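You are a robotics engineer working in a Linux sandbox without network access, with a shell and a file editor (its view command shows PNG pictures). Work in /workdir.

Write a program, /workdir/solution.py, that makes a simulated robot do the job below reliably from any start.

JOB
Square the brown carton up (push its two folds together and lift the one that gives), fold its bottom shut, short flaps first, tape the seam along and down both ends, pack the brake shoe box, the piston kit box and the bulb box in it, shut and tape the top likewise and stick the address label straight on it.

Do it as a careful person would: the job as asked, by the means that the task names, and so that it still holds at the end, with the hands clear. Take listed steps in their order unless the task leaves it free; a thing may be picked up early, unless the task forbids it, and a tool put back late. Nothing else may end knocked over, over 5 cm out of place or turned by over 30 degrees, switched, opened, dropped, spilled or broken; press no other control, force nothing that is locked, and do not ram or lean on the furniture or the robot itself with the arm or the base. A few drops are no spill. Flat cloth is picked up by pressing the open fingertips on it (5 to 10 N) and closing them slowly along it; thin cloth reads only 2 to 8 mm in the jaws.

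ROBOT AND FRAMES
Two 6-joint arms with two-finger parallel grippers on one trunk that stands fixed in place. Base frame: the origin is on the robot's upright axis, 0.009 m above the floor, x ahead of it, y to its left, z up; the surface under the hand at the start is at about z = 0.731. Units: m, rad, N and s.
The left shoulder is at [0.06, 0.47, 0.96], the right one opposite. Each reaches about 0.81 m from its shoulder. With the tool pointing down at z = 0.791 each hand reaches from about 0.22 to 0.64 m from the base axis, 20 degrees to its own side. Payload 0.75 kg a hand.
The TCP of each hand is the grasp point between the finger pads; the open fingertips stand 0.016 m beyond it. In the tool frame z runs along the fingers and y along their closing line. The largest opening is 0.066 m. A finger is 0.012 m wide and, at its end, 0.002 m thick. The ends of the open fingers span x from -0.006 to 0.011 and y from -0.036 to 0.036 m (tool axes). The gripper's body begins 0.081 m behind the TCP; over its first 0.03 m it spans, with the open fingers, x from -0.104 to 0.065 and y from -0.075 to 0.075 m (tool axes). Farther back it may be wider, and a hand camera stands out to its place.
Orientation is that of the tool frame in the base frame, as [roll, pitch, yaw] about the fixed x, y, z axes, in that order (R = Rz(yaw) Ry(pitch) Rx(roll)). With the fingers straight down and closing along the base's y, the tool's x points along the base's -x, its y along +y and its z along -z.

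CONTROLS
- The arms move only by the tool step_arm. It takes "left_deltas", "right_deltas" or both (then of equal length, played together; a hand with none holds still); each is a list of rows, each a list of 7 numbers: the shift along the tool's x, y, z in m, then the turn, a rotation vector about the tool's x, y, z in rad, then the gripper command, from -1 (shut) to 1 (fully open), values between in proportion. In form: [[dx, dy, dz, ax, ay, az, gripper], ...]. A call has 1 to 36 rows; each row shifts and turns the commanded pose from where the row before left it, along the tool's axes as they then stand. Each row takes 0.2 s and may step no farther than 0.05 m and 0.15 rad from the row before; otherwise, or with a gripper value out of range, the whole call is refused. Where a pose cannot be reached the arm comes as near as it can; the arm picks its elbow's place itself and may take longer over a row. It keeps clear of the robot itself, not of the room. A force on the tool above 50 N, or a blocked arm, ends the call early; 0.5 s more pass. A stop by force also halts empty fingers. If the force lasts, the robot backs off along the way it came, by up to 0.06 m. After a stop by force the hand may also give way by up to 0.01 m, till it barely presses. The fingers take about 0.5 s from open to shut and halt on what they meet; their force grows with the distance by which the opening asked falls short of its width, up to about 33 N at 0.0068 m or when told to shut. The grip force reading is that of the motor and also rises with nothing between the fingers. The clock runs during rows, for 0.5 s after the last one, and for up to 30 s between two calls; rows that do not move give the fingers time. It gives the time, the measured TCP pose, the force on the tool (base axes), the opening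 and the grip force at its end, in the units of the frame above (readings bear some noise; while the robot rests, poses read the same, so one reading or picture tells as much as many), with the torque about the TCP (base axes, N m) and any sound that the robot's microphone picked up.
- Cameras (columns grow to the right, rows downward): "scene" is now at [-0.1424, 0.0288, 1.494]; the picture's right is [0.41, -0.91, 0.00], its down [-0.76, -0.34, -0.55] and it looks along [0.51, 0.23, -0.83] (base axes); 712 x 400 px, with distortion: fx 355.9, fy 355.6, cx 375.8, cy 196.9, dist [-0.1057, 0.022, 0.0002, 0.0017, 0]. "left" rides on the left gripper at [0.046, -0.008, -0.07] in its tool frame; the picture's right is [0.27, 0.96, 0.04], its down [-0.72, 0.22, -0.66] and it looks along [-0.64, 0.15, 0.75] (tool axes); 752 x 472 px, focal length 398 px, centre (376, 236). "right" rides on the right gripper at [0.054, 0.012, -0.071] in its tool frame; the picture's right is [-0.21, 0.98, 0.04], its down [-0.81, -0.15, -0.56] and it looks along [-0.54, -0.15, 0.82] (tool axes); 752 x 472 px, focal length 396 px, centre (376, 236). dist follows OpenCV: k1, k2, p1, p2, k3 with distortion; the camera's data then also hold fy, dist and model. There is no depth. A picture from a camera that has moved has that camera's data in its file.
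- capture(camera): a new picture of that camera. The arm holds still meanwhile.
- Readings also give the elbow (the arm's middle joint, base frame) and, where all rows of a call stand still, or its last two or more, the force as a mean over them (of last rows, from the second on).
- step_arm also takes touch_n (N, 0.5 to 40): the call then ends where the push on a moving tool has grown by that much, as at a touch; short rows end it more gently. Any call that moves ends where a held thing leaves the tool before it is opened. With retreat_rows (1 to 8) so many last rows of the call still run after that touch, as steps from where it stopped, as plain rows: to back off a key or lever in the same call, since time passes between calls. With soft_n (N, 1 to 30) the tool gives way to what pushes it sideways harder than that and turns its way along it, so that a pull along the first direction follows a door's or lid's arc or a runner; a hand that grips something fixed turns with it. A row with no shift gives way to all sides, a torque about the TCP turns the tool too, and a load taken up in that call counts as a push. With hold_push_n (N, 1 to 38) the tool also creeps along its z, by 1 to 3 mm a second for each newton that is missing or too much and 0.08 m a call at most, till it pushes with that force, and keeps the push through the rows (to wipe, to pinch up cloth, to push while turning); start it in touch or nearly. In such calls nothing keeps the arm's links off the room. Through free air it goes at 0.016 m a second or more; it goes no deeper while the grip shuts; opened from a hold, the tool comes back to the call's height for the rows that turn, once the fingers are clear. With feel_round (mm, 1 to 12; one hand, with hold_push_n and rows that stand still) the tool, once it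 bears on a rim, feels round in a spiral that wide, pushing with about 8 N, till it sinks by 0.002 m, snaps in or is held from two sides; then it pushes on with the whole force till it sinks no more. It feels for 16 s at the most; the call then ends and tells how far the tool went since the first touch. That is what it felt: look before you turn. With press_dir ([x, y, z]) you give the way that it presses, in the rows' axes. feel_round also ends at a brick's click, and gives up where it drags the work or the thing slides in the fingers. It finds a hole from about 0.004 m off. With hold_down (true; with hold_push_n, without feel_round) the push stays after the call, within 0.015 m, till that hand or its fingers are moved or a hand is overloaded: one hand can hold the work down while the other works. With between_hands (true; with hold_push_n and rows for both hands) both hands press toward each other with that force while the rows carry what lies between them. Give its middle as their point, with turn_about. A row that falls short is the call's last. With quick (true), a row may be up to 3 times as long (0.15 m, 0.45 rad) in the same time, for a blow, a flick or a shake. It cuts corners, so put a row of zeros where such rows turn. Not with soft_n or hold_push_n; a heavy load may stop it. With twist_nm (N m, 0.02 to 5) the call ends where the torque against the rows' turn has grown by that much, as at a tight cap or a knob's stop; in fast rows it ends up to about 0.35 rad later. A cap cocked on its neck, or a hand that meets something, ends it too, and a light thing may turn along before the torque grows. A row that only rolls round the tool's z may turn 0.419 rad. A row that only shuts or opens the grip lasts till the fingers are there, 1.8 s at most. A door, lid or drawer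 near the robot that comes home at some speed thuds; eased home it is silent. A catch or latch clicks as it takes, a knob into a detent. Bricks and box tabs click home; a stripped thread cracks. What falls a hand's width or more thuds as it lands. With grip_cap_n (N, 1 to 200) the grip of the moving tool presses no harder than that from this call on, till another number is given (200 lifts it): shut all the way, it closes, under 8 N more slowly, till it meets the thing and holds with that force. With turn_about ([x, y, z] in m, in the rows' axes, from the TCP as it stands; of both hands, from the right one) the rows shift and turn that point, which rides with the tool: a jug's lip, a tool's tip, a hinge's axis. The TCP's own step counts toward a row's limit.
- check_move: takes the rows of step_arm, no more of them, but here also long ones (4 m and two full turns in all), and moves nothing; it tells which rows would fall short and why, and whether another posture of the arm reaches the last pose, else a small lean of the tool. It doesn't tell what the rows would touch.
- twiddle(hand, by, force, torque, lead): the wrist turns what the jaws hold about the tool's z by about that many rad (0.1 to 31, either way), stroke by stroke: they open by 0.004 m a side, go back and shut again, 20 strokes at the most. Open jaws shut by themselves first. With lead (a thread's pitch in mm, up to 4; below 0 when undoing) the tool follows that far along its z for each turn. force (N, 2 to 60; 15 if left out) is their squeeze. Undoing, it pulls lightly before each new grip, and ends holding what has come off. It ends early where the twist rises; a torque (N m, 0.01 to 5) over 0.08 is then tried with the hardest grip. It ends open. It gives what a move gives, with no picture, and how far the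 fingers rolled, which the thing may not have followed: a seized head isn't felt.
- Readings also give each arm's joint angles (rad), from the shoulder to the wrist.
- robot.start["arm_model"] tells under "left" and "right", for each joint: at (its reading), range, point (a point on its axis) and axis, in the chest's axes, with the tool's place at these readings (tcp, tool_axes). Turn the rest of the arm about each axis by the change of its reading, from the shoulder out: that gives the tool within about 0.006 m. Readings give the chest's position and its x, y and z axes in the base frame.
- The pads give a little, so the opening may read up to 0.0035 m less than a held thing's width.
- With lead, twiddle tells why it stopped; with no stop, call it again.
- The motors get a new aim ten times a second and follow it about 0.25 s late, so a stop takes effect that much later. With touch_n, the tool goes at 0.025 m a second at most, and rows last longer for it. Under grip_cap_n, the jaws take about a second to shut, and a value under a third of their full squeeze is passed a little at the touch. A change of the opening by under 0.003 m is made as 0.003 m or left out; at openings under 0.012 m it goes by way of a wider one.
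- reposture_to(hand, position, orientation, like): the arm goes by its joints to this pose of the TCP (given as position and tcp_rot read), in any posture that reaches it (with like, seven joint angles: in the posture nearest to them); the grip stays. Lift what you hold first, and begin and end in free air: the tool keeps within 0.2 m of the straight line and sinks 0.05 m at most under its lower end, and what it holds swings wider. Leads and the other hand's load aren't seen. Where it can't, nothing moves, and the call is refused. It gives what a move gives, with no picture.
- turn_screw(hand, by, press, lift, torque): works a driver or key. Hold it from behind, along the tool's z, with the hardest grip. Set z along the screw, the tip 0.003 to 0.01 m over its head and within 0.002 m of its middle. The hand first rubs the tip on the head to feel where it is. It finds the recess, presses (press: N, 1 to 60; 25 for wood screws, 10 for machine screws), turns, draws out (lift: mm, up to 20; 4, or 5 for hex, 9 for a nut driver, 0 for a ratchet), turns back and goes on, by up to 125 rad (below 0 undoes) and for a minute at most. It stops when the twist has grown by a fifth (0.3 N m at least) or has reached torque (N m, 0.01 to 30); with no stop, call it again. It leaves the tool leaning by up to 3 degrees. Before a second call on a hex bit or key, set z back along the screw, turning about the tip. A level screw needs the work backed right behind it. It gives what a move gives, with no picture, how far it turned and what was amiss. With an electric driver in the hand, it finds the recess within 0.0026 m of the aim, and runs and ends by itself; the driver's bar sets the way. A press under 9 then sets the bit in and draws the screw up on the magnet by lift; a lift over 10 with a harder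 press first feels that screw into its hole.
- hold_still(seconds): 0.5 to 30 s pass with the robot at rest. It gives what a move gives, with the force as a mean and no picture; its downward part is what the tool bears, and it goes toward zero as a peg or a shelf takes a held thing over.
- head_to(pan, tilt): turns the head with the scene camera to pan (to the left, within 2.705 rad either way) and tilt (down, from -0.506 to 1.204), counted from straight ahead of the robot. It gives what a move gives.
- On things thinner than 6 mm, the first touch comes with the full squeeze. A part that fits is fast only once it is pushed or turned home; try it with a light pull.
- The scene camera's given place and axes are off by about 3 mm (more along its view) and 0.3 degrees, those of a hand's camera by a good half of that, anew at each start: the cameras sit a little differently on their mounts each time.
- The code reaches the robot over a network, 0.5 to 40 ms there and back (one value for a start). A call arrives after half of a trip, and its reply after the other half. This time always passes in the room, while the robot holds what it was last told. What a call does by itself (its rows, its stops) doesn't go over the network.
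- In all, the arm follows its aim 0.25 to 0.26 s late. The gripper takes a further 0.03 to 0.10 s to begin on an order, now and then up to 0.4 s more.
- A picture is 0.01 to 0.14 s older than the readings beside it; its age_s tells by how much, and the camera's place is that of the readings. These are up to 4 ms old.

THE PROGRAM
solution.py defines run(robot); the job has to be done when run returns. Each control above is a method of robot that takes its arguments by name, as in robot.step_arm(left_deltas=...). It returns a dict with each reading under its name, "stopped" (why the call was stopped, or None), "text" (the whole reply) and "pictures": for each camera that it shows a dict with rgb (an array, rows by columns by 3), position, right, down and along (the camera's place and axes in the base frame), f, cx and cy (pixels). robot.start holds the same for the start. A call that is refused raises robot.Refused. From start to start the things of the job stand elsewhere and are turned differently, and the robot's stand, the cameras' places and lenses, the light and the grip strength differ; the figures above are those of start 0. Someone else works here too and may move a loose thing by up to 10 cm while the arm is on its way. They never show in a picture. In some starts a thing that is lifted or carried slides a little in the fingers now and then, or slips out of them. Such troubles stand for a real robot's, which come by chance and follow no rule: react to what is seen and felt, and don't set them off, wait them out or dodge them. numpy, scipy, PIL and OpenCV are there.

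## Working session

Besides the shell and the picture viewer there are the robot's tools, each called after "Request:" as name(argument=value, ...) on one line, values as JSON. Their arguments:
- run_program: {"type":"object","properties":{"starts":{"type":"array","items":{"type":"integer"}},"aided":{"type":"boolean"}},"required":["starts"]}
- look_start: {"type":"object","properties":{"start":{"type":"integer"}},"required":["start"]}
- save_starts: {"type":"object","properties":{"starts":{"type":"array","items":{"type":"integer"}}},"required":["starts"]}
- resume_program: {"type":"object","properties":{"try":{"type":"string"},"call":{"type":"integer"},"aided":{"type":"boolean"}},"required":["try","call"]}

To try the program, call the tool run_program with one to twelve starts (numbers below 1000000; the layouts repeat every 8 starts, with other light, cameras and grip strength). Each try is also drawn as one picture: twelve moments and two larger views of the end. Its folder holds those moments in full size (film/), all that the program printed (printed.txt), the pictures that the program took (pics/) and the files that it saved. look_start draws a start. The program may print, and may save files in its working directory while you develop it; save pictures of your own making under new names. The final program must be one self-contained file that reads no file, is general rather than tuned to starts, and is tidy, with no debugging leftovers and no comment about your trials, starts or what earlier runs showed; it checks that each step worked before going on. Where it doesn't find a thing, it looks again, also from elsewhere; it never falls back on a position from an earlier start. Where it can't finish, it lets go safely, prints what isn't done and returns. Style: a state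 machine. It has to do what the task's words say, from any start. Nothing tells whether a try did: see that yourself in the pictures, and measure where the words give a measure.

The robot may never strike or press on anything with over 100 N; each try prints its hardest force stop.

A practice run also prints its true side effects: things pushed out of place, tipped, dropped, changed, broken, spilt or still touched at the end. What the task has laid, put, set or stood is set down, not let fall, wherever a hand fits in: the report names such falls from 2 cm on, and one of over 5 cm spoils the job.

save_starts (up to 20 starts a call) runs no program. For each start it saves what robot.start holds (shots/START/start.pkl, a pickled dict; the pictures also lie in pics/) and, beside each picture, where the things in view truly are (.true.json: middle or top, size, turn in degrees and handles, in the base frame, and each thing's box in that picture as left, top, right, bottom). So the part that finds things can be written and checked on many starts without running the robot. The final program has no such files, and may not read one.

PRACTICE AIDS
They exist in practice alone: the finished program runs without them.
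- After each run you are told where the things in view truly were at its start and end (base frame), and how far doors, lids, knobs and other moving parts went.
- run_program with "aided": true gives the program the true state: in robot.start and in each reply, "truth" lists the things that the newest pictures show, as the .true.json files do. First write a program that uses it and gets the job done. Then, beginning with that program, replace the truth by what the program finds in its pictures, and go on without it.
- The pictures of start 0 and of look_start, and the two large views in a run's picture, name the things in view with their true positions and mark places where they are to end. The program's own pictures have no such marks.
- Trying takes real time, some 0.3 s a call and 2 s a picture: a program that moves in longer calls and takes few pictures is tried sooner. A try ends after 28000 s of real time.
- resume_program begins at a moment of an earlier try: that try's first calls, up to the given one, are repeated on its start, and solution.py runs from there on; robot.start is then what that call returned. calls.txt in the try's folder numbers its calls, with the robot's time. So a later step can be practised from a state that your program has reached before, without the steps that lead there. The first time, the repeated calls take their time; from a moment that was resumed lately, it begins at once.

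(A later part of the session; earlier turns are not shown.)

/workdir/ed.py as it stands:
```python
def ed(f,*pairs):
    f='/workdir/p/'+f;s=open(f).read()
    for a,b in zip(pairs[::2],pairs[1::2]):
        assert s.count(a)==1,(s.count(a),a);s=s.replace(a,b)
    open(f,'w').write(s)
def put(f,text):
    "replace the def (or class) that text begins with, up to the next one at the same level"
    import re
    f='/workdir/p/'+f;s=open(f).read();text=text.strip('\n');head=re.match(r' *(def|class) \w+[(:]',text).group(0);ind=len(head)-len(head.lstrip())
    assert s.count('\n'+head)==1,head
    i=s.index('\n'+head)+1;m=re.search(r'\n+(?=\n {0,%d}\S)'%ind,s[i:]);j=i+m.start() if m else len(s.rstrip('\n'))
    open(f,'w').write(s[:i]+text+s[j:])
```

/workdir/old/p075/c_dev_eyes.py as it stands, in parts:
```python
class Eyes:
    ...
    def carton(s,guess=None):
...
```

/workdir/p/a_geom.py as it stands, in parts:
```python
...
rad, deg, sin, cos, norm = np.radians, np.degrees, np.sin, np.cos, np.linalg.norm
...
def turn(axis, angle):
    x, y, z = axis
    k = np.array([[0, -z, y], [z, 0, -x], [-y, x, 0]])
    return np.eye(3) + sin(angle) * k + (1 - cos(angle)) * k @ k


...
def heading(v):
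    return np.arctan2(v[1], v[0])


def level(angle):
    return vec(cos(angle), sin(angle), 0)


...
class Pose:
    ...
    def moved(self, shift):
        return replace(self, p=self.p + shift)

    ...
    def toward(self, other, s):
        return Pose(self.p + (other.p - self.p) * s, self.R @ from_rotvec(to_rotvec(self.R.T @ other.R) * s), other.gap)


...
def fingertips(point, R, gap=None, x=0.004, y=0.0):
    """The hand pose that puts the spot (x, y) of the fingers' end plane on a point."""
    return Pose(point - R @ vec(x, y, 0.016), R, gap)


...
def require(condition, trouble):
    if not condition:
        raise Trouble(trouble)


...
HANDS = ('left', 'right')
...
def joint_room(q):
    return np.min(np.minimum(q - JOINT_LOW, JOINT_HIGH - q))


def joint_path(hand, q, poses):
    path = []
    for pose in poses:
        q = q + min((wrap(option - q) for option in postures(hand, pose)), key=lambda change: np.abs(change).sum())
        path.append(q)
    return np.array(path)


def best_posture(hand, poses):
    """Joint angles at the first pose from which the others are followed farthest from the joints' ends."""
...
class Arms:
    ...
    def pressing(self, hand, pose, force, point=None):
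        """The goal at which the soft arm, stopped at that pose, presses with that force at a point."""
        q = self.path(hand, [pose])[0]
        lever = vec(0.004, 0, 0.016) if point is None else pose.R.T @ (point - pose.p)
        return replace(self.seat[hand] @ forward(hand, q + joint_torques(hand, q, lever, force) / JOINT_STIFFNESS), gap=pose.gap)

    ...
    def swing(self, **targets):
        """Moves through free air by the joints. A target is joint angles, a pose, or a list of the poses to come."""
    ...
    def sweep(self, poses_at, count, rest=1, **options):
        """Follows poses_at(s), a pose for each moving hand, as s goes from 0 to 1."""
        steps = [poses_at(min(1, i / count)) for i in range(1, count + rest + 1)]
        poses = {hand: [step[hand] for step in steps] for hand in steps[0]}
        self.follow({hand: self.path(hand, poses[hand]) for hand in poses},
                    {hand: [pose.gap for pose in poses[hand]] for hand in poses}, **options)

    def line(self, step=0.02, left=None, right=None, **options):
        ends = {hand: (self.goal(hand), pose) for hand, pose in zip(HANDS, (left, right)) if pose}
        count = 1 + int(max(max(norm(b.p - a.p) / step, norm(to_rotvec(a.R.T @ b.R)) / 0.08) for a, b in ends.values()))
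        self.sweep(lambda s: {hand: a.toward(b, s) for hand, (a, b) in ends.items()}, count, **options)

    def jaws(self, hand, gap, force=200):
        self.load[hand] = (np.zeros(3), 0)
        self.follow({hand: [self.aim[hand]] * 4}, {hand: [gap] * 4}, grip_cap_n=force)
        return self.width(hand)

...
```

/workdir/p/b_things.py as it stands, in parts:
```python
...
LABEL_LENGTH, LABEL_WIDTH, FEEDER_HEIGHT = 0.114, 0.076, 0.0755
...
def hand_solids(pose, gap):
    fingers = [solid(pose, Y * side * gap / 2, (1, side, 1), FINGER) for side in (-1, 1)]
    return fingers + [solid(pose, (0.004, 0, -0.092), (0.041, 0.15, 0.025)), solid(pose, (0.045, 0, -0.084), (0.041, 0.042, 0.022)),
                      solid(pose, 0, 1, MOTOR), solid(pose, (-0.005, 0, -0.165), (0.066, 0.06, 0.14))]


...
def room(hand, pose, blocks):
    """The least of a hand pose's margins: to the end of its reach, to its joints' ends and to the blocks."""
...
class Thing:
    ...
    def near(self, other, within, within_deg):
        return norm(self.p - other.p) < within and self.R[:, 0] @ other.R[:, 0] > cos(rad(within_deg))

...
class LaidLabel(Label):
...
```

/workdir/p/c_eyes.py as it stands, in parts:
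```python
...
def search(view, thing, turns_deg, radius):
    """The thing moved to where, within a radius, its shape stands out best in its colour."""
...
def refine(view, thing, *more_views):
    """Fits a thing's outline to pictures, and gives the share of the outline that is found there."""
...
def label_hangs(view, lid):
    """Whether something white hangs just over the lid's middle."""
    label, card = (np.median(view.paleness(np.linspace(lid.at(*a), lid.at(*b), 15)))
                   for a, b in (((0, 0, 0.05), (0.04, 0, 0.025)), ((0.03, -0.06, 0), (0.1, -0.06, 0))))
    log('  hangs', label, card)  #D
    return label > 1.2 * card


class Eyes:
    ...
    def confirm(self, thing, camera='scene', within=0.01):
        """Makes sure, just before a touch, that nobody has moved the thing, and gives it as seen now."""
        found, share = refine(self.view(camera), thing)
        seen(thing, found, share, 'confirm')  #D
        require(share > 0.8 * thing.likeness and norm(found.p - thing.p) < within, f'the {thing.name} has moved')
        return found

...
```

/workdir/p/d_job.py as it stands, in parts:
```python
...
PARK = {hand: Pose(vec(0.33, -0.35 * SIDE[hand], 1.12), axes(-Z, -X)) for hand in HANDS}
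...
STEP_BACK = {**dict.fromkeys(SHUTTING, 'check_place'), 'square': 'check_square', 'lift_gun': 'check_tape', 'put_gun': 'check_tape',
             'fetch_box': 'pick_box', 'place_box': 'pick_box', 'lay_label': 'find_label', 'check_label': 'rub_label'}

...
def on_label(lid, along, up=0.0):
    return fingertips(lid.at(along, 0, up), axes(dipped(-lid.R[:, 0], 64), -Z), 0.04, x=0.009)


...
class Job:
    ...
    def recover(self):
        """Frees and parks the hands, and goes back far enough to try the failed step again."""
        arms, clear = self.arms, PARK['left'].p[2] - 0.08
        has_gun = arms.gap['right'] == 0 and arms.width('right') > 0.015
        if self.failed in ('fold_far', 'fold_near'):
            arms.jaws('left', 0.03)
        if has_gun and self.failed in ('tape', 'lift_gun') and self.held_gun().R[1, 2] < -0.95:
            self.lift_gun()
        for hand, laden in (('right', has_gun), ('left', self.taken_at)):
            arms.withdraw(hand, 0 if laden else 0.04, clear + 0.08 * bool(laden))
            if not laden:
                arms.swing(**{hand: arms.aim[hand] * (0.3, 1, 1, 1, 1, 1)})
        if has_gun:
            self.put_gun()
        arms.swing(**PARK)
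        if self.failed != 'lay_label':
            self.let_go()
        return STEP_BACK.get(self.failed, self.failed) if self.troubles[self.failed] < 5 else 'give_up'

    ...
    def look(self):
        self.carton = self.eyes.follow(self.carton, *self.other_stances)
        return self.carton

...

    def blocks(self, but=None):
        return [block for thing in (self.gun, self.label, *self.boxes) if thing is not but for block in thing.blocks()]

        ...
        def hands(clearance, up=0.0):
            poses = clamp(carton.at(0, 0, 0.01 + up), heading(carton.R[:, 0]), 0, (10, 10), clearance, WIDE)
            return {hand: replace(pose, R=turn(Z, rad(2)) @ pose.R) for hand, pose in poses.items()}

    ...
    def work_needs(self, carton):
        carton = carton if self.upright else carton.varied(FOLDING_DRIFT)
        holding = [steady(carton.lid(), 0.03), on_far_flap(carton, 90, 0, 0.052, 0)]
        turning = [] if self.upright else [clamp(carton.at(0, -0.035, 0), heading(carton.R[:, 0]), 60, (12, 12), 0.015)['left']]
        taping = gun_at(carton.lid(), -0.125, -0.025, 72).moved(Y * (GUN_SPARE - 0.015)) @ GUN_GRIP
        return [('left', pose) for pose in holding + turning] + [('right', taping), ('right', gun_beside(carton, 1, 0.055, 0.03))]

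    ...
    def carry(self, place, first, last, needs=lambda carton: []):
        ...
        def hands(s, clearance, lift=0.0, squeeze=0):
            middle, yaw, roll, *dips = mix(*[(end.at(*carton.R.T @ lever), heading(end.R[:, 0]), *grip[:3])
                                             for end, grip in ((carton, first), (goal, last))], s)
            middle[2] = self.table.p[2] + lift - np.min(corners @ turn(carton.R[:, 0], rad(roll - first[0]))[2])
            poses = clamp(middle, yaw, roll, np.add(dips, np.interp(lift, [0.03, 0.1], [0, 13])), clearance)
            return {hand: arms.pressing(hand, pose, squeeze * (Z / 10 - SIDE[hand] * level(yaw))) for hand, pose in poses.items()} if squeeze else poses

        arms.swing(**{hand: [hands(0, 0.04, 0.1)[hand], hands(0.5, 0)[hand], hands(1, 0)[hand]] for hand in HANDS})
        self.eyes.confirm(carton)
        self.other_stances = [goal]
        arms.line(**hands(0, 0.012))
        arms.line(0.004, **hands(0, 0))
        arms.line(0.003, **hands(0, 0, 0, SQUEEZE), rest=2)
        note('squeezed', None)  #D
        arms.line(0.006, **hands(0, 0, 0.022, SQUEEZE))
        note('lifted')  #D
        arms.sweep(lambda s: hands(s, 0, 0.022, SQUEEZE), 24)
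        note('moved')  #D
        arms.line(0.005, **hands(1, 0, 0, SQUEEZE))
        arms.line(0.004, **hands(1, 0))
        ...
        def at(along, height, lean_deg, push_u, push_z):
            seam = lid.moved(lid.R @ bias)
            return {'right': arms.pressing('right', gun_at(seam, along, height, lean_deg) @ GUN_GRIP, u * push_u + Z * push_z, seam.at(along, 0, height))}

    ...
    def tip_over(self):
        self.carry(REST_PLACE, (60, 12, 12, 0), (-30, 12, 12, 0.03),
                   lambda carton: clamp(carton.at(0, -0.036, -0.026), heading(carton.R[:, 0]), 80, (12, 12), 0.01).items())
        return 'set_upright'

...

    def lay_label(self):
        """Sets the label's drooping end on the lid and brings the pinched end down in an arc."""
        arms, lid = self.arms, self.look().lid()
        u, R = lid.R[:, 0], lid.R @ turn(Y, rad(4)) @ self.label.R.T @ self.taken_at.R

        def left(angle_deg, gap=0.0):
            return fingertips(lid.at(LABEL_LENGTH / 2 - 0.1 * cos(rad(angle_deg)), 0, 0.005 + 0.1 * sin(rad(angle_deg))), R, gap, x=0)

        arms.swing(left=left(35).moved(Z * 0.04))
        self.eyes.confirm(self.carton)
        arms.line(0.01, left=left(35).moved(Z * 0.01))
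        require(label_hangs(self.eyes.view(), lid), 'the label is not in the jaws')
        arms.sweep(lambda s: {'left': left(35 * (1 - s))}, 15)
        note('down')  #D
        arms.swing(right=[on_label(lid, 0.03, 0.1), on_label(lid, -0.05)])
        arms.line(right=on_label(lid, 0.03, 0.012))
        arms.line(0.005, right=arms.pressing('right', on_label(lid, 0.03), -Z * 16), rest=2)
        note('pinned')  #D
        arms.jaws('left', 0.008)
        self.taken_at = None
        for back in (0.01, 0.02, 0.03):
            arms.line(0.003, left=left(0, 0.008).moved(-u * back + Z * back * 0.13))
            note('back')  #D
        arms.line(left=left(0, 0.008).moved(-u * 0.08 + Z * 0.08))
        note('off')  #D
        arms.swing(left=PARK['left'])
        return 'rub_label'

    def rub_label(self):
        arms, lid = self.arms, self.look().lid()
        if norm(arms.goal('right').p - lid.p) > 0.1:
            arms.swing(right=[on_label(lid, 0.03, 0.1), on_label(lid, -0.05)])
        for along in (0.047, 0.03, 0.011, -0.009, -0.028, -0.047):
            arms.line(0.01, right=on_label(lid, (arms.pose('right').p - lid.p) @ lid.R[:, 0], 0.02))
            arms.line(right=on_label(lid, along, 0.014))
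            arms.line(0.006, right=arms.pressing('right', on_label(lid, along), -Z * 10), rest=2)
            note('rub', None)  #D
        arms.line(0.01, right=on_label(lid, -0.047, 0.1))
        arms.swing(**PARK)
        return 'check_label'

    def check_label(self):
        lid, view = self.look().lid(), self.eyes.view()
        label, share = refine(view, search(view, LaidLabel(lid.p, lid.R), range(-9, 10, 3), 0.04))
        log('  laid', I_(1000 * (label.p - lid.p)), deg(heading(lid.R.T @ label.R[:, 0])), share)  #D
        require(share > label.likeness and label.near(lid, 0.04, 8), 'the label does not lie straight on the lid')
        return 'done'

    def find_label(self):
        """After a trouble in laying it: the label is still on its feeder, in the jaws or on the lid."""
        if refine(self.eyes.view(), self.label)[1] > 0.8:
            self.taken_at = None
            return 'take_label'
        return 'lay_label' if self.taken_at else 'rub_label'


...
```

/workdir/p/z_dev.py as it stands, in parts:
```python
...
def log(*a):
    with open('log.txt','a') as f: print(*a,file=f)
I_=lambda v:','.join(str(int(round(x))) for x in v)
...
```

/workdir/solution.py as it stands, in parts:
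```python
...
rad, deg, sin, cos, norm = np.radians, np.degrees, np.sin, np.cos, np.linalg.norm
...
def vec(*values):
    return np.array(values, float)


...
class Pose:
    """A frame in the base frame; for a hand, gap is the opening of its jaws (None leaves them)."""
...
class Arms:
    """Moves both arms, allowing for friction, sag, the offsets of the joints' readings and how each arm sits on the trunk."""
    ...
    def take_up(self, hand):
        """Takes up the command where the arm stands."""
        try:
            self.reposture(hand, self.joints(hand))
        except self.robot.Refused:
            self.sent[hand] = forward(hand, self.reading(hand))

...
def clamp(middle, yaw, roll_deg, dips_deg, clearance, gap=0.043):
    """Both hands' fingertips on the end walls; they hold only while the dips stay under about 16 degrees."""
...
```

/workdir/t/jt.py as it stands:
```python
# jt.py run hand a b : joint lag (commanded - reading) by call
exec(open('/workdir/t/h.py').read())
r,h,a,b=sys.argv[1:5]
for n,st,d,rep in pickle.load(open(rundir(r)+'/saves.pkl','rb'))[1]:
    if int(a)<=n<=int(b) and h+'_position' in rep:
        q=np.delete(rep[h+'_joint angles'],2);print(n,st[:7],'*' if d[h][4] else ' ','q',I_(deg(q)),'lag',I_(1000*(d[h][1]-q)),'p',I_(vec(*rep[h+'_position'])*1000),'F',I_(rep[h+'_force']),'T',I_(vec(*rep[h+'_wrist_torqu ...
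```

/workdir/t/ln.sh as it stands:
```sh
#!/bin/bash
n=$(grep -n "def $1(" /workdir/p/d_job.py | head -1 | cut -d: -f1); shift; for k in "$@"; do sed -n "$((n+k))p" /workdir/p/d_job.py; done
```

```bash
cd /workdir && cut -c1-230 runs/123_start39/log.txt | sed -E 's/ t[bflr]9[01]//g' | grep -v "rub r"; sed -n '/^def refine/,/^def /p;/^def match/,/^def /p;/    def follow/,/    def find_carton/p' p/c_eyes.py | head -120
```

```text
== 0 lay_label call 512 t=1054
  [0] look carto(423,-131,785,-59) by(0,0,0) 89,90,95,113,90,90 0.99 | sq90 add(522,128,923)-104/33 bro(489,-90,785)-60/90
  [1] look carto(423,-131,785,-60) by(0,0,0) 90,90,96,113,90,90 0.94 l(404,-96,947) lag(-2,-1,-2) F(-6,9,2) w0 | sq90 add(429,-139,914)-149/37 bro(489,-90,785)-60/90 confirm
  hangs 0.8772375 0.5098071
  [3] down l(394,-82,854) lag(0,1,-6) F(-4,7,7) w0 | sq90 add(423,-132,845)-150/0 bro(489,-91,785)-60/90
  [4] pinned r(437,-158,856) lag(-4,-6,-20) F(2,1,26) w40 | sq90 add(423,-132,845)-150/0 bro(489,-91,785)-60/90
  [5] back l(389,-72,851) lag(-1,0,-1) F(6,-10,-4) w8 | sq90 add(422,-131,840)-150/0 bro(489,-91,785)-60/90
  [6] back l(384,-64,851) lag(0,0,0) F(5,-8,-6) w8 | sq90 add(422,-131,840)-150/0 bro(489,-91,785)-60/90
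  [7] back l(378,-55,850) lag(0,0,2) F(5,-9,-6) w8 | sq90 add(422,-131,840)-150/0 bro(489,-91,785)-60/90
  [8] off l(354,-12,925) lag(-1,0,3) F(5,-8,-6) w8 | sq90 add(422,-130,839)-150/0 bro(489,-91,785)-60/90
== 1 rub_label call 535 t=1089
  [9] look carto(423,-131,785,-59) by(0,0,0) 89,90,96,113,90,90 0.97 l(331,349,1121) lag(-1,1,-1) F(1,-2,-4) w8 | sq90 add(422,-130,839)-150/0 bro(489,-91,785)-60/90
== 2 check_label call 556 t=1124
  [10] look carto(423,-131,785,-59) by(0,0,0) 89,90,97,113,90,90 0.95 l(330,349,1121) lag(0,1,-1) F(2,-2,-4) w8 r(329,-351,1120) lag(1,1,0) F(7,5,4) w40 | sq90 add(423,-130,838)-150/0 bro(489,-91,785)-60/90
  laid -3,0,0 -0.1922870594627945 1.0
== 3 done call 558 t=1124
def refine(view, thing, *more_views):
    """Fits a thing's outline to pictures, and gives the share of the outline that is found there."""
    if isinstance(thing, Box):
        return match(view, thing)
    basis = np.diag(thing.spread)[np.nonzero(thing.spread)]
    x = np.zeros(len(basis))

    def misfit(values):
        corners = np.vstack(thing.varied(values @ basis).solids())
        return np.concatenate([edges.misfit(corners) for edges in found])

    for close, distant in ((20, 8), (14, 6), (8, 4), (4, 2.5), (4, 2.5)):
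        found = [each.edges(thing.varied(x @ basis), close if each.name in HANDS else distant) for each in (view, *more_views)]
        x = solve(misfit, x, (close if view.name in HANDS else distant) / 4)
    return thing.varied(x @ basis), np.sum(np.abs(misfit(x)) < (2.5 if view.name in HANDS else 1.25)) / max(20, sum(edges.sought for edges in found))


def match(view, box):
def match(view, box):
    """Fits a box's print to a picture, either way round, and gives how well the two agree."""
    stride = 3 if view.name in HANDS else 1
    window = view.cover([solid(box, Z * 0.02, box.size + (0.06, 0.06, 0))]) > view.blind
    pixels = np.argwhere(window[::stride, ::stride])[:, ::-1] * stride
    if len(pixels) < 200:
        return box, 0.0
    tint = sample(cv2.blur(view.tint(box), (stride, stride)), pixels, order=0)
    tint = np.maximum(tint, np.median(tint))

    def placed(values):
        return replace(box, shape=1.0).varied(np.insert(values, 2, 0) * box.spread)

    def unlikeness(values):
        picture = np.zeros(len(pixels))
        for shade, corners in placed(values).patches(view.camera.p):
            sides = ConvexHull(view.project(corners), qhull_options='QJ').equations
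            picture += shade * np.clip(0.5 - np.max(sides[:, :2] @ pixels.T + sides[:, 2:], axis=0) / (2 + stride), 0, 1)
        picture -= picture.mean()
        return 0.001 * values[3] ** 2 - picture @ tint / (norm(picture) * norm(tint - tint.mean()) + 1e-9)

    starts = [vec(0, 0, angle / box.spread[3], 0) + np.eye(5, 4) - 0.2 for angle in (0, np.pi)]
    best = min((minimize(unlikeness, start[0], method='Nelder-Mead', options={'initial_simplex': start, 'xatol': 0.02}) for start in starts), key=lambda fit: fit.fun)
    return placed(best.x), -best.fun


def locate(view, thing):
    def follow(self, *guesses, camera='scene', masks=()):
        """The guess that fits best, as it stands now; what is not where it was is sought, also with the head turned."""
        thing = guesses[0]
        for attempt in range(3 if camera == 'scene' else 1):
            if attempt:
                self.face(thing.p, attempt)
            view = self.view(camera)
            view.ignore(masks, 3)
            fits = [(*refine(view, guess), guess) for guess in guesses]
            if max(fit[1] for fit in fits) < 0.85:
                fits += [(*locate(view, guess), guess) for guess in guesses]
            found, share, _ = max(fits, key=lambda fit: fit[1] - 2 * min(0.06, norm(fit[0].p - fit[2].p)) * (len(guesses) > 1))
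            seen(thing, found, share)  #D
            if attempt:
                self.face()
            if share > thing.likeness:
                return found
        raise Trouble(f'the {thing.name} is not to be seen as it should stand')

    def confirm(self, thing, camera='scene', within=0.01):
        """Makes sure, just before a touch, that nobody has moved the thing, and gives it as seen now."""
        found, share = refine(self.view(camera), thing)
        seen(thing, found, share, 'confirm')  #D
        require(share > 0.8 * thing.likeness and norm(found.p - thing.p) < within, f'the {thing.name} has moved')
        return found

    def find_rest(self, carton):
        """The table's front edge, the gun, the label and the boxes; each is masked once it is found."""
        middle, masks, things = vec(*carton.p[:2], carton.wall(NEAR).p[2] - CARD / 2), carton.solids(), []
        for guess in (Gun(middle + vec(0.03, -0.35, GUN_THICKNESS / 2), np.eye(3)),
                      *[Box(middle + vec(0.05, 0.3, 0), np.eye(3), 1.0, name) for name in BOXES],
                      Label(middle + vec(0.2, 0.33, FEEDER_HEIGHT), np.eye(3))):
            things.append(self.follow(guess, masks=masks))
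            masks += things[-1].blocks()
        view = self.view()
        view.ignore([*masks, DECK + Z * 0.05])
        return table_edge(view, middle), things[0], things[-1], things[1:-1]

    def calibrate(self, views, carton):
        """Finds the errors of the arms and cameras and the flat carton's place that explain all the views."""
        arms, found = self.arms, []
        asked = {hand: arms.aim[hand] - arms.offset[hand] for hand in HANDS}
        spread = np.r_[OFFSET_SPREAD, OFFSET_SPREAD, SEAT_SPREAD, SEAT_SPREAD, MOUNT_SPREAD.ravel(), 0.02, 0.02, 0.015, 0.05]

        def assume(values):
            errors = (values * spread)[:-4].reshape(-1, 6)
            arms.offset, self.mount_error = dict(zip(HANDS, errors)), dict(zip(CAMERAS, errors[4:]))
            arms.seat = {hand: nudge(error, SHOULDER[hand]) for hand, error in zip(HANDS, errors[2:])}
            for view in views:
                view.place(arms, self.mount_error[view.name])
            return carton.varied((values * spread)[-4:])

        def misfits(values):
            corners = np.vstack(assume(values).solids())
            return [edges.misfit(corners) for edges in found]

        x = np.zeros(len(spread))
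        for reach in (50, 30, 16, 8, 4, 2):
            moved = assume(x)
            found = [view.edges(moved, reach if view.name in HANDS else min(reach, 8)) for view in views]
            x = solve(lambda values: np.concatenate(misfits(values)), x, reach / 3)
        shares = [np.sum(np.abs(misfit) < 1.5) / max(20, edges.sought) for misfit, edges in zip(misfits(x), found)]
        arms.aim = {hand: asked[hand] + arms.offset[hand] for hand in HANDS}
        return assume(x), shares
```

```bash
cd /workdir && cat > /tmp/e.py <<'E'
from ed import *
put('d_job.py','''    def lay_label(self):
        """Sets the label's drooping end on the lid and brings the pinched end down in an arc; it is pinned, since its glue holds on to the finger."""
        arms, lid = self.arms, self.look().lid()
        u, R = lid.R[:, 0], lid.R @ turn(Y, rad(4)) @ self.label.R.T @ self.taken_at.R

        def left(angle_deg, gap=0.0):
            return fingertips(lid.at(LABEL_LENGTH / 2 - 0.1 * cos(rad(angle_deg)), 0, 0.005 + 0.1 * sin(rad(angle_deg))), R, gap, x=0)

        arms.swing(left=left(35).moved(Z * 0.04))
        self.eyes.confirm(self.carton)
        arms.line(0.01, left=left(35).moved(Z * 0.01))
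        require(label_hangs(self.eyes.view(), lid), 'the label is not in the jaws')
        arms.sweep(lambda s: {'left': left(35 * (1 - s))}, 15)
        arms.swing(right=[on_label(lid, 0.03, 0.1), on_label(lid, -0.05)])
        arms.line(right=on_label(lid, 0.03, 0.012))
        arms.line(0.005, right=arms.pressing('right', on_label(lid, 0.03), -Z * 14), rest=2)
        arms.jaws('left', 0.008)
        arms.line(0.003, left=left(0, 0.008).moved(-u * 0.03 + Z * 0.004))
        arms.line(left=left(0, 0.008).moved(-u * 0.08 + Z * 0.08))
        arms.line(0.01, right=on_label(lid, 0.03, 0.1))
        arms.swing(**PARK)
        return 'rub_label'
''')
put('d_job.py','''    def rub_label(self):
        arms, lid = self.arms, self.look().lid()
        arms.swing(right=[on_label(lid, 0.03, 0.1), on_label(lid, -0.05)])
        for along in np.linspace(0.047, -0.047, 6):
            arms.line(right=on_label(lid, along, 0.014))
            arms.line(0.006, right=arms.pressing('right', on_label(lid, along), -Z * 10), rest=2)
            arms.line(0.01, right=on_label(lid, along, 0.016))
        arms.line(right=on_label(lid, -0.047, 0.1))
        arms.swing(**PARK)
        return 'check_label'
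''')
put('d_job.py','''    def check_label(self):
        require(self.label_lies(0.04, 8), 'the label does not lie straight on the lid')
        return 'done'
''')
put('d_job.py','''    def find_label(self):
        """After a trouble in laying it: the label is still on its feeder, on the lid or on the fingers."""
        if refine(self.eyes.view(), self.label)[1] > 0.8:
            self.taken_at = None
            return 'take_label'
        return 'rub_label' if self.label_lies(0.06, 15) else 'lay_label'
''')
ed('d_job.py',"""    def blocks(self, but""","""    def label_lies(self, within, within_deg):
        lid, view = self.look().lid(), self.eyes.view()
        label, share = refine(view, search(view, LaidLabel(lid.p, lid.R), range(-9, 10, 3), 0.04))
        log('  laid', I_(1000 * (label.p - lid.p)), deg(heading(lid.R.T @ label.R[:, 0])), share)  #D
        return share > label.likeness and label.near(lid, within, within_deg)

    def blocks(self, but""","'check_label': 'rub_label'","'check_label': 'find_label'",
"if self.failed != 'lay_label':","if self.failed not in ('lay_label', 'rub_label', 'check_label'):")
E
python3 - < /tmp/e.py; grep -h -B3 -A2 "robot's body" runs/118_start42/log.txt runs/113_start35/log.txt | cut -c1-420; grep -l "robot's body\|out of reach" runs/11[0-9]*/log.txt; grep -n "DECK =" p/b_things.py
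```

```text
== 15 tip_over call 231 t=478
  [53] look carto(398,-107,859,-51) by(0,0,0) 91,83,94,86,90,1 0.97 l(330,350,1119) lag(0,0,1) F(0,-2,-5) w66 r(331,-350,1120) lag(-1,0,0) F(1,-1,-5) w66 | sq92 bb90 bf90 bl90 br90 bro(336,-156,860)-51/90
  [54] look carto(397,-107,859,-51) by(0,0,0) 91,83,93,85,90,2 0.97 l(259,-1,965) lag(1,0,0) F(2,0,3) w43 r(475,-264,965) lag(0,1,-1) F(-12,0,2) w43 | sq92 bb90 bf90 bl90 br90 bro(336,-156,860)-51/90 confirm
  note 239 ["left hand out of reach, approached as far as the arm can: row 4 (row 4: the arm would meet the robot's body; short by 0.003 m and 0.0 rad)"]
  note 242 ["left hand out of reach, approached as far as the arm can: row 3 (row 3: the arm would meet the robot's body; short by 0.003 m and 0.0 rad)"]
  note 245 ["left hand out of reach, approached as far as the arm can: row 1 (row 1: the arm would meet the robot's body; short by 0.003 m and 0.0 rad)"]
   squeezed l(275,-13,897) lag(0,0,0) F(0,-2,-1) w43 r(459,-242,887) lag(0,0,0) F(-2,1,-1) w43 |
  [54] lifted l(284,-33,894) lag(8,1,-1) F(-14,22,10) w42 r(453,-231,887) lag(-12,13,-2) F(4,-14,4) w43 |
--
== 14 tip_over call 232 t=482
  [53] look carto(381,-99,857,-57) by(0,0,0) 89,90,92,94,90,2 0.89 l(330,351,1120) lag(0,-1,0) F(-1,-1,-6) w66 r(330,-349,1121) lag(0,-1,-1) F(2,0,-5) w66 | sq89 bb90 bf90 bl90 br90 bro(310,-142,859)-58/90
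  [54] look carto(381,-99,857,-57) by(0,0,0) 89,90,91,94,90,2 0.87 l(260,25,961) lag(-1,0,0) F(2,-2,4) w43 r(442,-262,961) lag(0,0,0) F(1,0,2) w43 | sq89 bb90 bf90 bl90 br90 bro(310,-142,859)-58/90 confirm
  note 240 ["left hand out of reach, approached as far as the arm can: row 5 (row 5: the arm would meet the robot's body; short by 0.013 m and 0.0 rad)"]
  note 243 ["left hand out of reach, approached as far as the arm can: row 4 (row 4: the arm would meet the robot's body; short by 0.004 m and 0.0 rad)"]
  note 246 ["left hand out of reach, approached as far as the arm can: row 9 (row 9: the arm would meet the robot's body; short by 0.003 m and 0.0 rad)"]
   squeezed l(283,0,887) lag(-1,-1,0) F(1,1,2) w43 r(418,-224,864) lag(0,0,1) F(1,0,-1) w43 |
  [54] lifted l(283,-8,889) lag(0,-5,2) F(-10,21,-2) w43 r(419,-231,876) lag(-9,15,7) F(18,-16,-12) w44 |
runs/113_start35/log.txt
runs/118_start42/log.txt
21:DECK = vec(-0.13, 0, 0.54) + CUBE * (0.6, 1.2, 0.6)
```

```bash
cd /workdir && ./mk2 && cat >> solution.py <<'E'
def run(robot):
    import re
    a=Arms(robot);a.take_up('left');a.take_up('right');a.swing(**PARK)
    P=clamp(vec(0.45,-0.107,0.98),rad(-51),60,(12,12),0.012)['left']
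    a.swing(left=P);S=a.sent['left']
    def ok(T):
        r=robot.check_move(left_deltas=[[*map(float,S.R.T@(T.p-S.p)),0,0,0,0.3]])
        return 'body' not in r['text'],r['text']
    for y in(-0.1,-0.06,-0.013,0.04,0.1):
        o=[]
        for z in(0.86,0.89,0.92,0.96,1.02):
            lo,hi=0.16,0.36
            for k in range(6):
                m=(lo+hi)/2
                if ok(Pose(vec(m,y,z),S.R))[0]: hi=m
                else: lo=m
            pts=np.vstack(hand_solids(Pose(vec(hi,y,z),S.R),0.043)[4:5]);k=np.argmin(norm(pts[:,:2],axis=1))
            o.append(f"{hi*1000:.0f}:({I_(pts[k]*1000)})")
        log(y,*o)
E
grep -n "^MOTOR\|^FINGER" -A1 p/b_things.py
```

```text
23:FINGER = np.array([(x, y, z) for z, xs, thickness in ((16, (-4, 11), 2), (-30, (-17, 24), 20), (-52, (-25, 30), 24), (-79, (-17, 24), 24))
24-                   for x in xs for y in (0, thickness)]) / 1000
25:MOTOR = np.array([(x, y, z) for x, z in ((-100, -98), (-117, -126), (-74, -146), (-38, -140), (-38, -120)) for y in (-25, 25)]) / 1000
26-
```

Request:
run_program(starts=[42], aided=true)

```text
start 42: the program ran to its end; ended at 15 s after 156 calls; force stops 0; side effects: none; picture: runs/124_start42/film.png
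truly, at the start (base frame, m): brown carton middle [0.442, -0.044, 0.735], turned -92.0 degrees; brake shoe box middle [0.481, 0.22, 0.755], turned -77.0 degrees; brown carton inside top [0.398, -0.042, 0.812], turned -92.0 degrees; piston kit box middle [0.571, 0.183, 0.756], turned -102.0 degrees; bulb box middle [0.65, 0.227, 0.753], turned -93.0 degrees; address label middle [0.742, 0.218, 0.809], turned -97.0 degrees; brown carton back bottom flap middle [0.347, -0.19, 0.744], turned to 0.0 degrees (shut 90.0, open 0.0); brown carton front bottom flap middle [0.353, -0.04, 0.735], turned to 0.0 degrees (shut 90.0, open 0.0); brown carton left bottom flap middle [0.359, -0.005, 0.742], turned to 0.0 degrees (shut 90.0, open 0.0); brown carton back wall middle [0.436, -0.194, 0.744], turned to 178.0 degrees (shut 90.0, open 0.0); brown carton left wall middle [0.444, -0.009, 0.742], turned to 2.0 degrees (shut 90.0, open 0.0); brown carton back top flap middle [0.525, -0.197, 0.744], turned to 0.0 degrees (shut 90.0, open 0.0); brown carton front top flap middle [0.531, -0.048, 0.735], turned to 0.0 degrees (shut 90.0, open 0.0); brown carton left top flap middle [0.529, -0.012, 0.742], turned to 0.0 degrees (shut 90.0, open 0.0); label feeder middle [0.767, 0.215, 0.771], turned -97.0 degrees
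truly, at the end (base frame, m): brown carton middle [0.442, -0.044, 0.735], turned -92.0 degrees; brake shoe box middle [0.481, 0.22, 0.755], turned -77.0 degrees; brown carton inside top [0.398, -0.042, 0.812], turned -92.0 degrees; piston kit box middle [0.571, 0.183, 0.756], turned -102.0 degrees; bulb box middle [0.65, 0.227, 0.753], turned -93.0 degrees; address label middle [0.742, 0.218, 0.809], turned -97.0 degrees; brown carton left bottom flap middle [0.359, -0.005, 0.742], turned to 0.0 degrees (shut 90.0, open 0.0); brown carton front bottom flap middle [0.353, -0.04, 0.735], turned to 0.0 degrees (shut 90.0, open 0.0); brown carton left wall middle [0.444, -0.009, 0.742], turned to 2.0 degrees (shut 90.0, open 0.0); brown carton left top flap middle [0.529, -0.012, 0.742], turned to 0.0 degrees (shut 90.0, open 0.0); brown carton back bottom flap middle [0.347, -0.19, 0.744], turned to 0.0 degrees (shut 90.0, open 0.0); brown carton front top flap middle [0.531, -0.048, 0.735], turned to 0.0 degrees (shut 90.0, open 0.0); brown carton back wall middle [0.436, -0.194, 0.744], turned to 178.0 degrees (shut 90.0, open 0.0); brown carton right wall middle [0.434, -0.229, 0.738], turned to 2.0 degrees (shut 90.0, open 0.0); brown carton back top flap middle [0.525, -0.197, 0.744], turned to 0.0 degrees (shut 90.0, open 0.0); red tape gun middle [0.534, -0.427, 0.762], turned -30.0 degrees
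truly, parts that move: brown carton back bottom flap turns from 90 (shut) to 0 (open) degrees: 0 at the start, 0 to 0 on the way, 0 at the end; brown carton front bottom flap turns from 90 (shut) to 0 (open) degrees: 0 at the start, 0 to 0 on the way, 0 at the end; brown carton left bottom flap turns from 90 (shut) to 0 (open) degrees: 0 at the start, 0 to 0 on the way, 0 at the end; brown carton back wall turns from 90 (shut) to 0 (open) degrees: 178 at the start, 178 to 178 on the way, 178 at the end; brown carton left wall turns from 90 (shut) to 0 (open) degrees: 2 at the start, 2 to 2 on the way, 2 at the end; brown carton back top flap turns from 90 (shut) to 0 (open) degrees: 0 at the start, 0 to 0 on the way, 0 at the end; brown carton front top flap turns from 90 (shut) to 0 (open) degrees: 0 at the start, 0 to 0 on the way, 0 at the end; brown carton left top flap turns from 90 (shut) to 0 (open) degrees: 0 at the start, 0 to 0 on the way, 0 at the end
```

```bash
cd /workdir && cat runs/124*/log.txt
```

```text
-0.1 291:(132,-65,888) 279:(119,-65,918) 163:(27,-44,930) 163:(27,-44,970) 163:(27,-44,1030)
-0.06 291:(132,-25,888) 279:(119,-25,918) 163:(23,-9,992) 163:(23,-9,1032) 163:(23,-9,1092)
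-0.013 291:(124,-21,907) 279:(112,-21,937) 163:(15,-5,1011) 163:(15,-5,1051) 163:(15,-5,1111)
0.04 291:(124,32,907) 279:(112,32,937) 163:(-4,32,967) 163:(-4,32,1007) 163:(-4,32,1067)
0.1 291:(124,92,907) 279:(112,92,937) 163:(26,86,956) 163:(26,86,996) 163:(26,86,1056)
```

```bash
cd /workdir && ./mk2 && cat > /tmp/g.py <<'E'
exec(open('/workdir/t/h.py').read())
R=clamp(vec(0.45,-0.107,0.98),rad(-51),60,(12,12),0.012)['left'].R
print([round(room('left',Pose(vec(x,0,z),R,0.043),[]),4) for x,z in((.291,.86),(.279,.89),(.2,.92))])
for p,yaw in (((398,-107,859),-51),((381,-99,857),-57),((395,-115,859),-59)):
  for roll in (60,70,80,90):
    for h in (0,0.015):
      m=vec(*p)/1000-level(rad(yaw+90))*0.03+Z*h
      a=clamp(m,rad(yaw),roll,(12,12),0.012);hi=clamp(m+Z*.1,rad(yaw),roll,(25,25),0.04);mid=clamp(m+Z*.03,rad(yaw),roll,(16,16),0.02);b=clamp(vec(.38,-.08,.842),rad(-75),roll-90,(12,12),0.012)
      print(yaw,roll,h,*[I_(1000*vec(room(k,a[k],[]),room(k,mid[k],[]),room(k,b[k],[])))+' j%.2f'%joint_room(joint_path(k,best_posture(k,[hi[k],a[k],b[k]]),[hi[k]]+[a[k].toward(b[k],s/8) for s in range(9)])) for k in HANDS])
E
python3 /tmp/g.py
```

```text
[np.float64(-0.0007), np.float64(-0.0011), np.float64(0.0113)]
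-51 60 0 -6,-2,96 j0.53 34,29,69 j0.06
-51 60 0.015 -6,7,96 j0.58 30,24,69 j0.05
-51 70 0 -4,-5,85 j0.51 45,60,73 j0.05
-51 70 0.015 0,5,85 j0.55 51,56,73 j0.04
-51 80 0 -7,-1,78 j0.48 42,59,77 j0.03
-51 80 0.015 7,-1,78 j0.53 48,65,77 j0.03
-51 90 0 -11,9,73 j0.45 39,55,80 j0.01
-51 90 0.015 4,9,73 j0.50 45,61,80 j0.00
-57 60 0 -10,-4,96 j0.57 56,49,69 j0.17
-57 60 0.015 -10,6,96 j0.58 51,44,69 j0.16
-57 70 0 -5,-7,85 j0.54 62,81,73 j0.16
-57 70 0.015 -2,3,85 j0.59 69,76,73 j0.15
-57 80 0 -9,-3,78 j0.52 59,77,77 j0.14
-57 80 0.015 5,-3,78 j0.56 66,84,77 j0.13
-57 90 0 -13,8,73 j0.49 56,73,80 j0.11
-57 90 0.015 2,8,73 j0.54 63,79,80 j0.11
-59 60 0 4,9,96 j0.56 55,48,69 j0.16
-59 60 0.015 10,20,96 j0.58 51,43,69 j0.16
-59 70 0 -2,8,85 j0.53 63,81,73 j0.15
-59 70 0.015 13,14,85 j0.58 70,76,73 j0.14
-59 80 0 -6,17,78 j0.51 60,78,77 j0.13
-59 80 0.015 8,17,78 j0.55 67,84,77 j0.12
-59 90 0 -11,19,73 j0.48 56,73,80 j0.11
-59 90 0.015 4,27,73 j0.53 63,80,80 j0.10
```

```bash
cd /workdir && cat > /tmp/e.py <<'E'
from ed import *
ed('d_job.py',"(60, 12, 12, 0), (-30, 12, 12, 0.03)","(75, 12, 12, 0.015), (-15, 12, 12, 0.03)",
"clamp(carton.at(0, -0.035, 0), heading(carton.R[:, 0]), 60, (12, 12), 0.015)","clamp(carton.at(0, -0.035, 0.015), heading(carton.R[:, 0]), 75, (12, 12), 0.015)",
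"""        arms.line(**hands(0, 0.012))
""","""        arms.line(**hands(0, 0.014, 0.04))
        arms.line(**hands(0, 0.012))
""")
E
python3 - < /tmp/e.py; grep -n -B8 -A4 "STOP 186" runs/118_start44/log.txt | sed -E 's/ \| .*//' | cut -c1-220; python3 t/jt.py 118_start44 right 181 188; grep -n "look brake" runs/118_start46/log.txt | sed -E 's/ [lr]\(.*\|/ |/' | cut -c1-110
```

```text
64-  [38] shut l(421,-48,943) lag(-3,1,-11) F(4,-3,11) w0 r(411,-147,939) lag(-3,-3,-13) F(0,2,15) w0
65-  [39] look carto(417,-107,871,-55) by(-3,-1,1) 89,90,90,92,90,2 0.95
66-  [39] open l(401,-61,954) lag(-7,-1,-15) F(9,-9,5) w52
67-  [39] pressed l(396,-64,943) lag(-10,2,-28) F(-1,8,13) w52
68-== 12 take_gun call 179 t=365
69-  [40] look tape (375,-451,774,-46) by(-11,-4,0) 0 0.97 r(330,-350,1120) lag(0,0,0) F(1,0,-4) w0
70-  [41] look tape (373,-447,774,-45) by(-2,4,0) 0 0.59 r(313,-412,850) lag(0,1,0) F(1,0,5) w34
71-   around r(311,-407,762) lag(-1,-1,-2) F(0,-1,21) w35 |
72:  STOP 186 stopped in row 1 (right hand): the force on the tool passed its limit at 50 N (the readings are from after the stop); the commanded pose is now the measured one
73-  [41] TROUBLE stopped in row 1 (right hand): the force on the tool passed its limit at 50 N (the readings are from after the stop); the commanded pose is now the measured one r(308,-409,762) lag(0,0,0) F(-4,-1,4) w20
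74-== 13 recover call 188 t=378
75-== 14 check_place call 207 t=422
76-  [42] look carto(407,-93,871,-56) by(-10,14,-1) 89,53,90,52,88,3 0.90 l(330,351,1121) lag(0,-1,-1) F(0,0,0) w66 r(331,-351,1120) lag(-1,1,0) F(-6,-2,-5) w34
181 take_gu * q 12,-16,126,3,68,-118 lag -2,-26,4,3,-3,0 p 313,-404,961 F 7,2,1 T -11,15,-2 w34.0 g0
182 take_gu * q 12,-3,138,3,43,-118 lag 3,-3,5,4,-7,0 p 314,-407,850 F 1,0,5 T 0,25,-3 w34.0 g0
184 take_gu * q 13,2,140,3,36,-118 lag 3,-4,5,1,-5,11 p 312,-404,820 F 1,0,4 T -11,20,8 w34.0 g0
185 take_gu * q 14,14,142,3,22,-117 lag 0,9,1,3,-4,-1 p 312,-405,762 F 0,-1,21 T -34,62,0 w34.6 g1
186 take_gu * q 14,14,142,3,22,-117 lag 1,10,-2,10,-10,-6 p 310,-406,762 F -3,-2,6 T 38,-49,-3 w19.7 g29
187 take_gu   q 14,14,142,3,22,-117 lag 1,10,-2,10,-10,-6 p 310,-406,762 F -2,-1,6 T 31,-42,-3 w19.7 g29
188 take_gu   q 14,14,142,3,22,-117 lag 0,-13,-3,1,-1,-2 p 310,-406,762 F -4,-1,4 T 3,-69,-8 w19.7 g29
4:  [17] look brake(484,141,735,62) by(-6,17,62) 56 0.96 | sq2
101:  [58] look brake(487,155,735,64) by(4,14,2) 58 0.90 | sq91 bro(408,-27,788)-80/90
119:  [68] look brake(484,155,735,62) by(-4,0,-2) 60 0.98 | sq91 bro(405,-21,788)-78/90
122:  [70] look brake(481,152,735,63) by(-3,-3,0) 62 0.76 | sq91 bro(405,-21,788)-78/90 confirm
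123:  [71] look brake(479,144,735,62) by(-2,-8,0) 59 0.70 | sq91 bro(405,-21,788)-78/90 confirm
128:  [73] look brake(483,155,735,62) by(3,3,0) 60 0.98 | sq91 bro(405,-21,788)-78/90
131:  [75] look brake(481,153,735,63) by(-3,-3,0) 62 0.77 | sq91 bro(405,-21,788)-78/90 confirm
132:  [76] look brake(479,144,735,62) by(-2,-8,0) 59 0.69 | sq91 bro(405,-21,788)-78/90 confirm
137:  [78] look brake(484,155,735,62) by(3,3,0) 60 0.98 | sq91 bro(405,-21,788)-78/90
140:  [80] look brake(481,152,735,63) by(-3,-3,0) 62 0.75 | sq91 bro(405,-21,788)-78/90 confirm
141:  [81] look brake(479,143,735,62) by(-2,-10,-1) 59 0.70 | sq91 bro(405,-21,788)-78/90 confirm
146:  [83] look brake(483,155,735,62) by(3,3,0) 60 0.98 | sq91 bro(405,-21,788)-78/90
149:  [85] look brake(481,153,735,63) by(-3,-3,0) 62 0.75 | sq91 bro(405,-21,788)-78/90 confirm
150:  [86] look brake(479,145,735,62) by(-2,-8,-1) 60 0.70 | sq91 bro(405,-21,788)-78/90 confirm
```

```bash
cd /workdir && grep -h "around r\|eased r" runs/11[3-8]*/log.txt | sed -E 's/ +(around|eased) r\([-0-9]+,[-0-9]+,([0-9]+)\) lag\([-0-9]+,[-0-9]+,([-0-9]+)\) F\([-0-9]+,[-0-9]+,([-0-9]+)\).*/\1 \3:\4/; s/around//' | tr '\n' ' '; echo; ./LG 118_start48 7 40 330 | grep -v "look carto\|^  \[[0-9]*\] \(30\|65\|100\|130\|60\|held\|44\|78\|on\|45\|90\|open\|shut\|pressed\) " | sed -E 's/ \| sq[^d]*/ /' | head -60
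```

```text
 -5:22 eased 0:-7  -2:10  -3:7 eased -1:-5  -4:18 eased 0:-5  0:6  -2:8  -2:6  -2:8  -2:6  -2:10  -2:8  -2:8  -1:14  -1:13  -4:18 eased 0:-4  0:6  -3:9 eased 0:-5  0:4  -2:8  -3:22 eased 0:-5  0:10  -3:13 eased -1:-3  -1:4  -2:15 eased 0:-4  1:7  -2:13  -2:6  -3:9 eased 0:-6  0:4  -2:21  -2:15 eased 0:-7  -2:18 eased 0:-4  -4:21 eased 0:-6  0:5  -3:17 eased 0:-3  0:5  0:8  0:8 
== 7 fold_near
== 8 hold_flaps
== 9 take_gun
  [39] look tape (404,-458,759,-69) by(0,0,0) 0 0.94 
  [40] look tape (403,-454,759,-69) by(-1,4,0) 0 0.94 r(362,-397,836) lag(1,1,-1) w34 
   around r(362,-390,748) lag(-1,-2,-3) w35 |
   eased r(362,-390,748) lag(0,-3,0) w34 |
== 10 right_gun
  [41] beside r(448,-254,1061) lag(1,2,1) w20 |
  [41] righted r(444,-253,1078) lag(0,1,1) w19 |
== 11 tape
  aside 6 0.1
  aside 4 0.07
  aside 3 0.04
  aside 1 0.03
  aside -5 0.03
  aside -3 0.03
  [48] hold l(415,-5,924) lag(-1,6,-32) w0 r(448,-163,1148) lag(1,2,-14) w19 |
  [48] try r(361,-26,1147) lag(0,3,-16) w19 |
  [48] end l(416,-5,922) lag(-2,8,-38) w0 r(241,159,935) lag(9,-3,-2) w21 | 78
  roll 146,-41>0,1,-1 126,-41>-2,-1,-2 126,-38>-5,-1,-2r 126,-22>-9,-1,-4 126,-3>-11,-1,-5! 130,32>-11,0,0 103,32>-5,0,1 101,12>-3,-1,4sr 88,20>-5,-3,6 86,12>-3,-2,4r 75,12>0,-2,3 50,12>0,-1,4r 0,12>0,-1,2r -60,12>2,1,3rr -103,12>2,2,3r -107,14>-6,2,3 -138,12>1,1,-4 -138,-13>3,5,-2 -126,-13>5,6,2r -126,-16>7,5,1 -126,-31>9,3,0!r
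== 12 lift_gun
== 13 put_gun
== 14 check_tape
  tape 41,41,41,41,41,41,41,41,41,41,41,41,41,41,41,41,41,41,42,41,41,41,40,40,40,41,41,41,41,41,41,41,41,41,41,42
  tape 60,60,59,60,60
  tape 103,101,98,99,101
  [52] TROUBLE the tape does not run along the whole seam and down both ends |
== 15 recover
== 16 check_place
== 17 hold_flaps
== 18 take_gun
  [56] look tape (398,-487,762,-71) by(-5,-5,-1) 0 0.94 
  [57] look tape (400,-488,762,-71) by(2,-2,0) 0 1.00 r(359,-426,839) lag(0,2,0) w34 
   around r(359,-427,748) lag(1,1,0) w34 |
== 19 right_gun
  [58] beside r(452,-252,1061) lag(0,2,1) w19 |
  [58] righted r(447,-252,1077) lag(0,3,2) w18 |
== 20 tape
  aside 8 0.0
  [60] TROUBLE the tape gun does not hang straight in the jaws r(590,-353,1112) lag(-1,0,1) w18 |
== 21 recover
== 22 check_place
== 23 hold_flaps
== 24 take_gun
  [64] look tape (400,-487,762,-71) by(-3,-6,-2) 0 0.93 
  [65] look tape (401,-489,762,-72) by(2,-2,-1) 0 0.92 r(362,-426,839) lag(-1,2,0) w34 
   around r(363,-428,749) lag(-1,2,0) w34 |
== 25 right_gun
  [66] beside r(449,-252,1061) lag(1,2,1) w19 |
  [66] righted r(445,-252,1077) lag(0,3,2) w19 |
== 26 tape
  aside 7 0.2
  aside 4 0.18
  aside 1 0.07
  aside -1 0.06
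  aside -4 0.06
  aside -7 0.06
  [73] hold l(415,-2,923) lag(0,5,-30) w0 r(451,-158,1139) lag(0,2,-14) w19 |
  [73] try r(366,-20,1138) lag(0,3,-17) w19 |
```

```bash
cd /workdir && sed -n '/^def roller_aside/,/^def label_hangs/p' p/c_eyes.py; ./LG 118_start48 26 40 900 | grep "tape \|roll \|aside\|TROUB" | grep -v "look\|==" | cut -c1-520;  ./mk2; python3 t/v.py -r 118_start48 -i=50,51,52,60 -s 0.7 -n 2
```

```text
def roller_aside(view, middle, axis):
    """How far to the side of its place the roller is seen, by the tape that runs over it; None if it is not seen."""
    face = middle + ROLLER_RADIUS * axes(axis, view.camera.p - middle)[:, 0]
    paleness = np.minimum(view.paleness(face + np.outer(np.arange(-64, 65) / 1000, axis)), 0.55)
    contrast = np.convolve(paleness, np.r_[[0.1] * 5, [-1 / 49] * 49, [0.1] * 5], 'valid')
    log('  aside', contrast.argmax() - 35, round(contrast.max(), 2))  #D
    return (contrast.argmax() - 35) / 1000 if contrast.max() > 0.06 else None


def tape_runs(view, start, end, across):
    """Whether a line is taped all along."""
    paleness = view.paleness(np.linspace(start, end, 2 + int(norm(end - start) / 0.006))[:, None] + np.outer(np.linspace(-0.05, 0.05, 21), across))
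    share = np.median(paleness[:, 8:13], axis=1) / np.median(paleness[:, np.r_[:3, -3:0]])
    log('  tape', I_(share * 100))  #D
    return np.all(share < 0.85)


def label_hangs(view, lid):
  aside 7 0.2
  aside 4 0.18
  aside 1 0.07
  aside -1 0.06
  aside -4 0.06
  aside -7 0.06
  roll 146,-41>0,-1,-2 126,-41>-8,-2,-2 126,-38>-9,-1,-1 126,-22>-12,-2,-4 126,-3>-14,-2,-5 130,32>-14,-1,0 103,32>-7,1,0 101,12>-5,-4,-4r 88,20>-6,-2,-3 86,12>-3,-3,-4r 75,12>1,-3,-5 50,12>-2,1,-5r 0,12>0,6,-5r -60,12>-1,8,-6rr -103,12>0,8,-6r -107,14>-5,10,-6 -138,12>-6,9,-6 -138,-13>-6,10,-4 -126,-13>5,15,0 -126,-16>10,13,0r -126,-31>13,10,-1r -126,-50>15,8,-2 -126,-50>17,12,4!
  tape 41,41,41,41,41,41,41,41,41,41,41,41,41,41,41,41,41,41,41,41,41,41,41,41,40,41,40,41,41,41,42,42,41,41,41,41
  tape 59,60,60,58,60
  tape 104,100,100,101,100
  [77] TROUBLE the tape does not run along the whole seam and down both ends |
  aside 35 0.12
  [85] TROUBLE the tape gun does not hang straight in the jaws r(590,-350,1111) lag(0,0,2) w17 |
```

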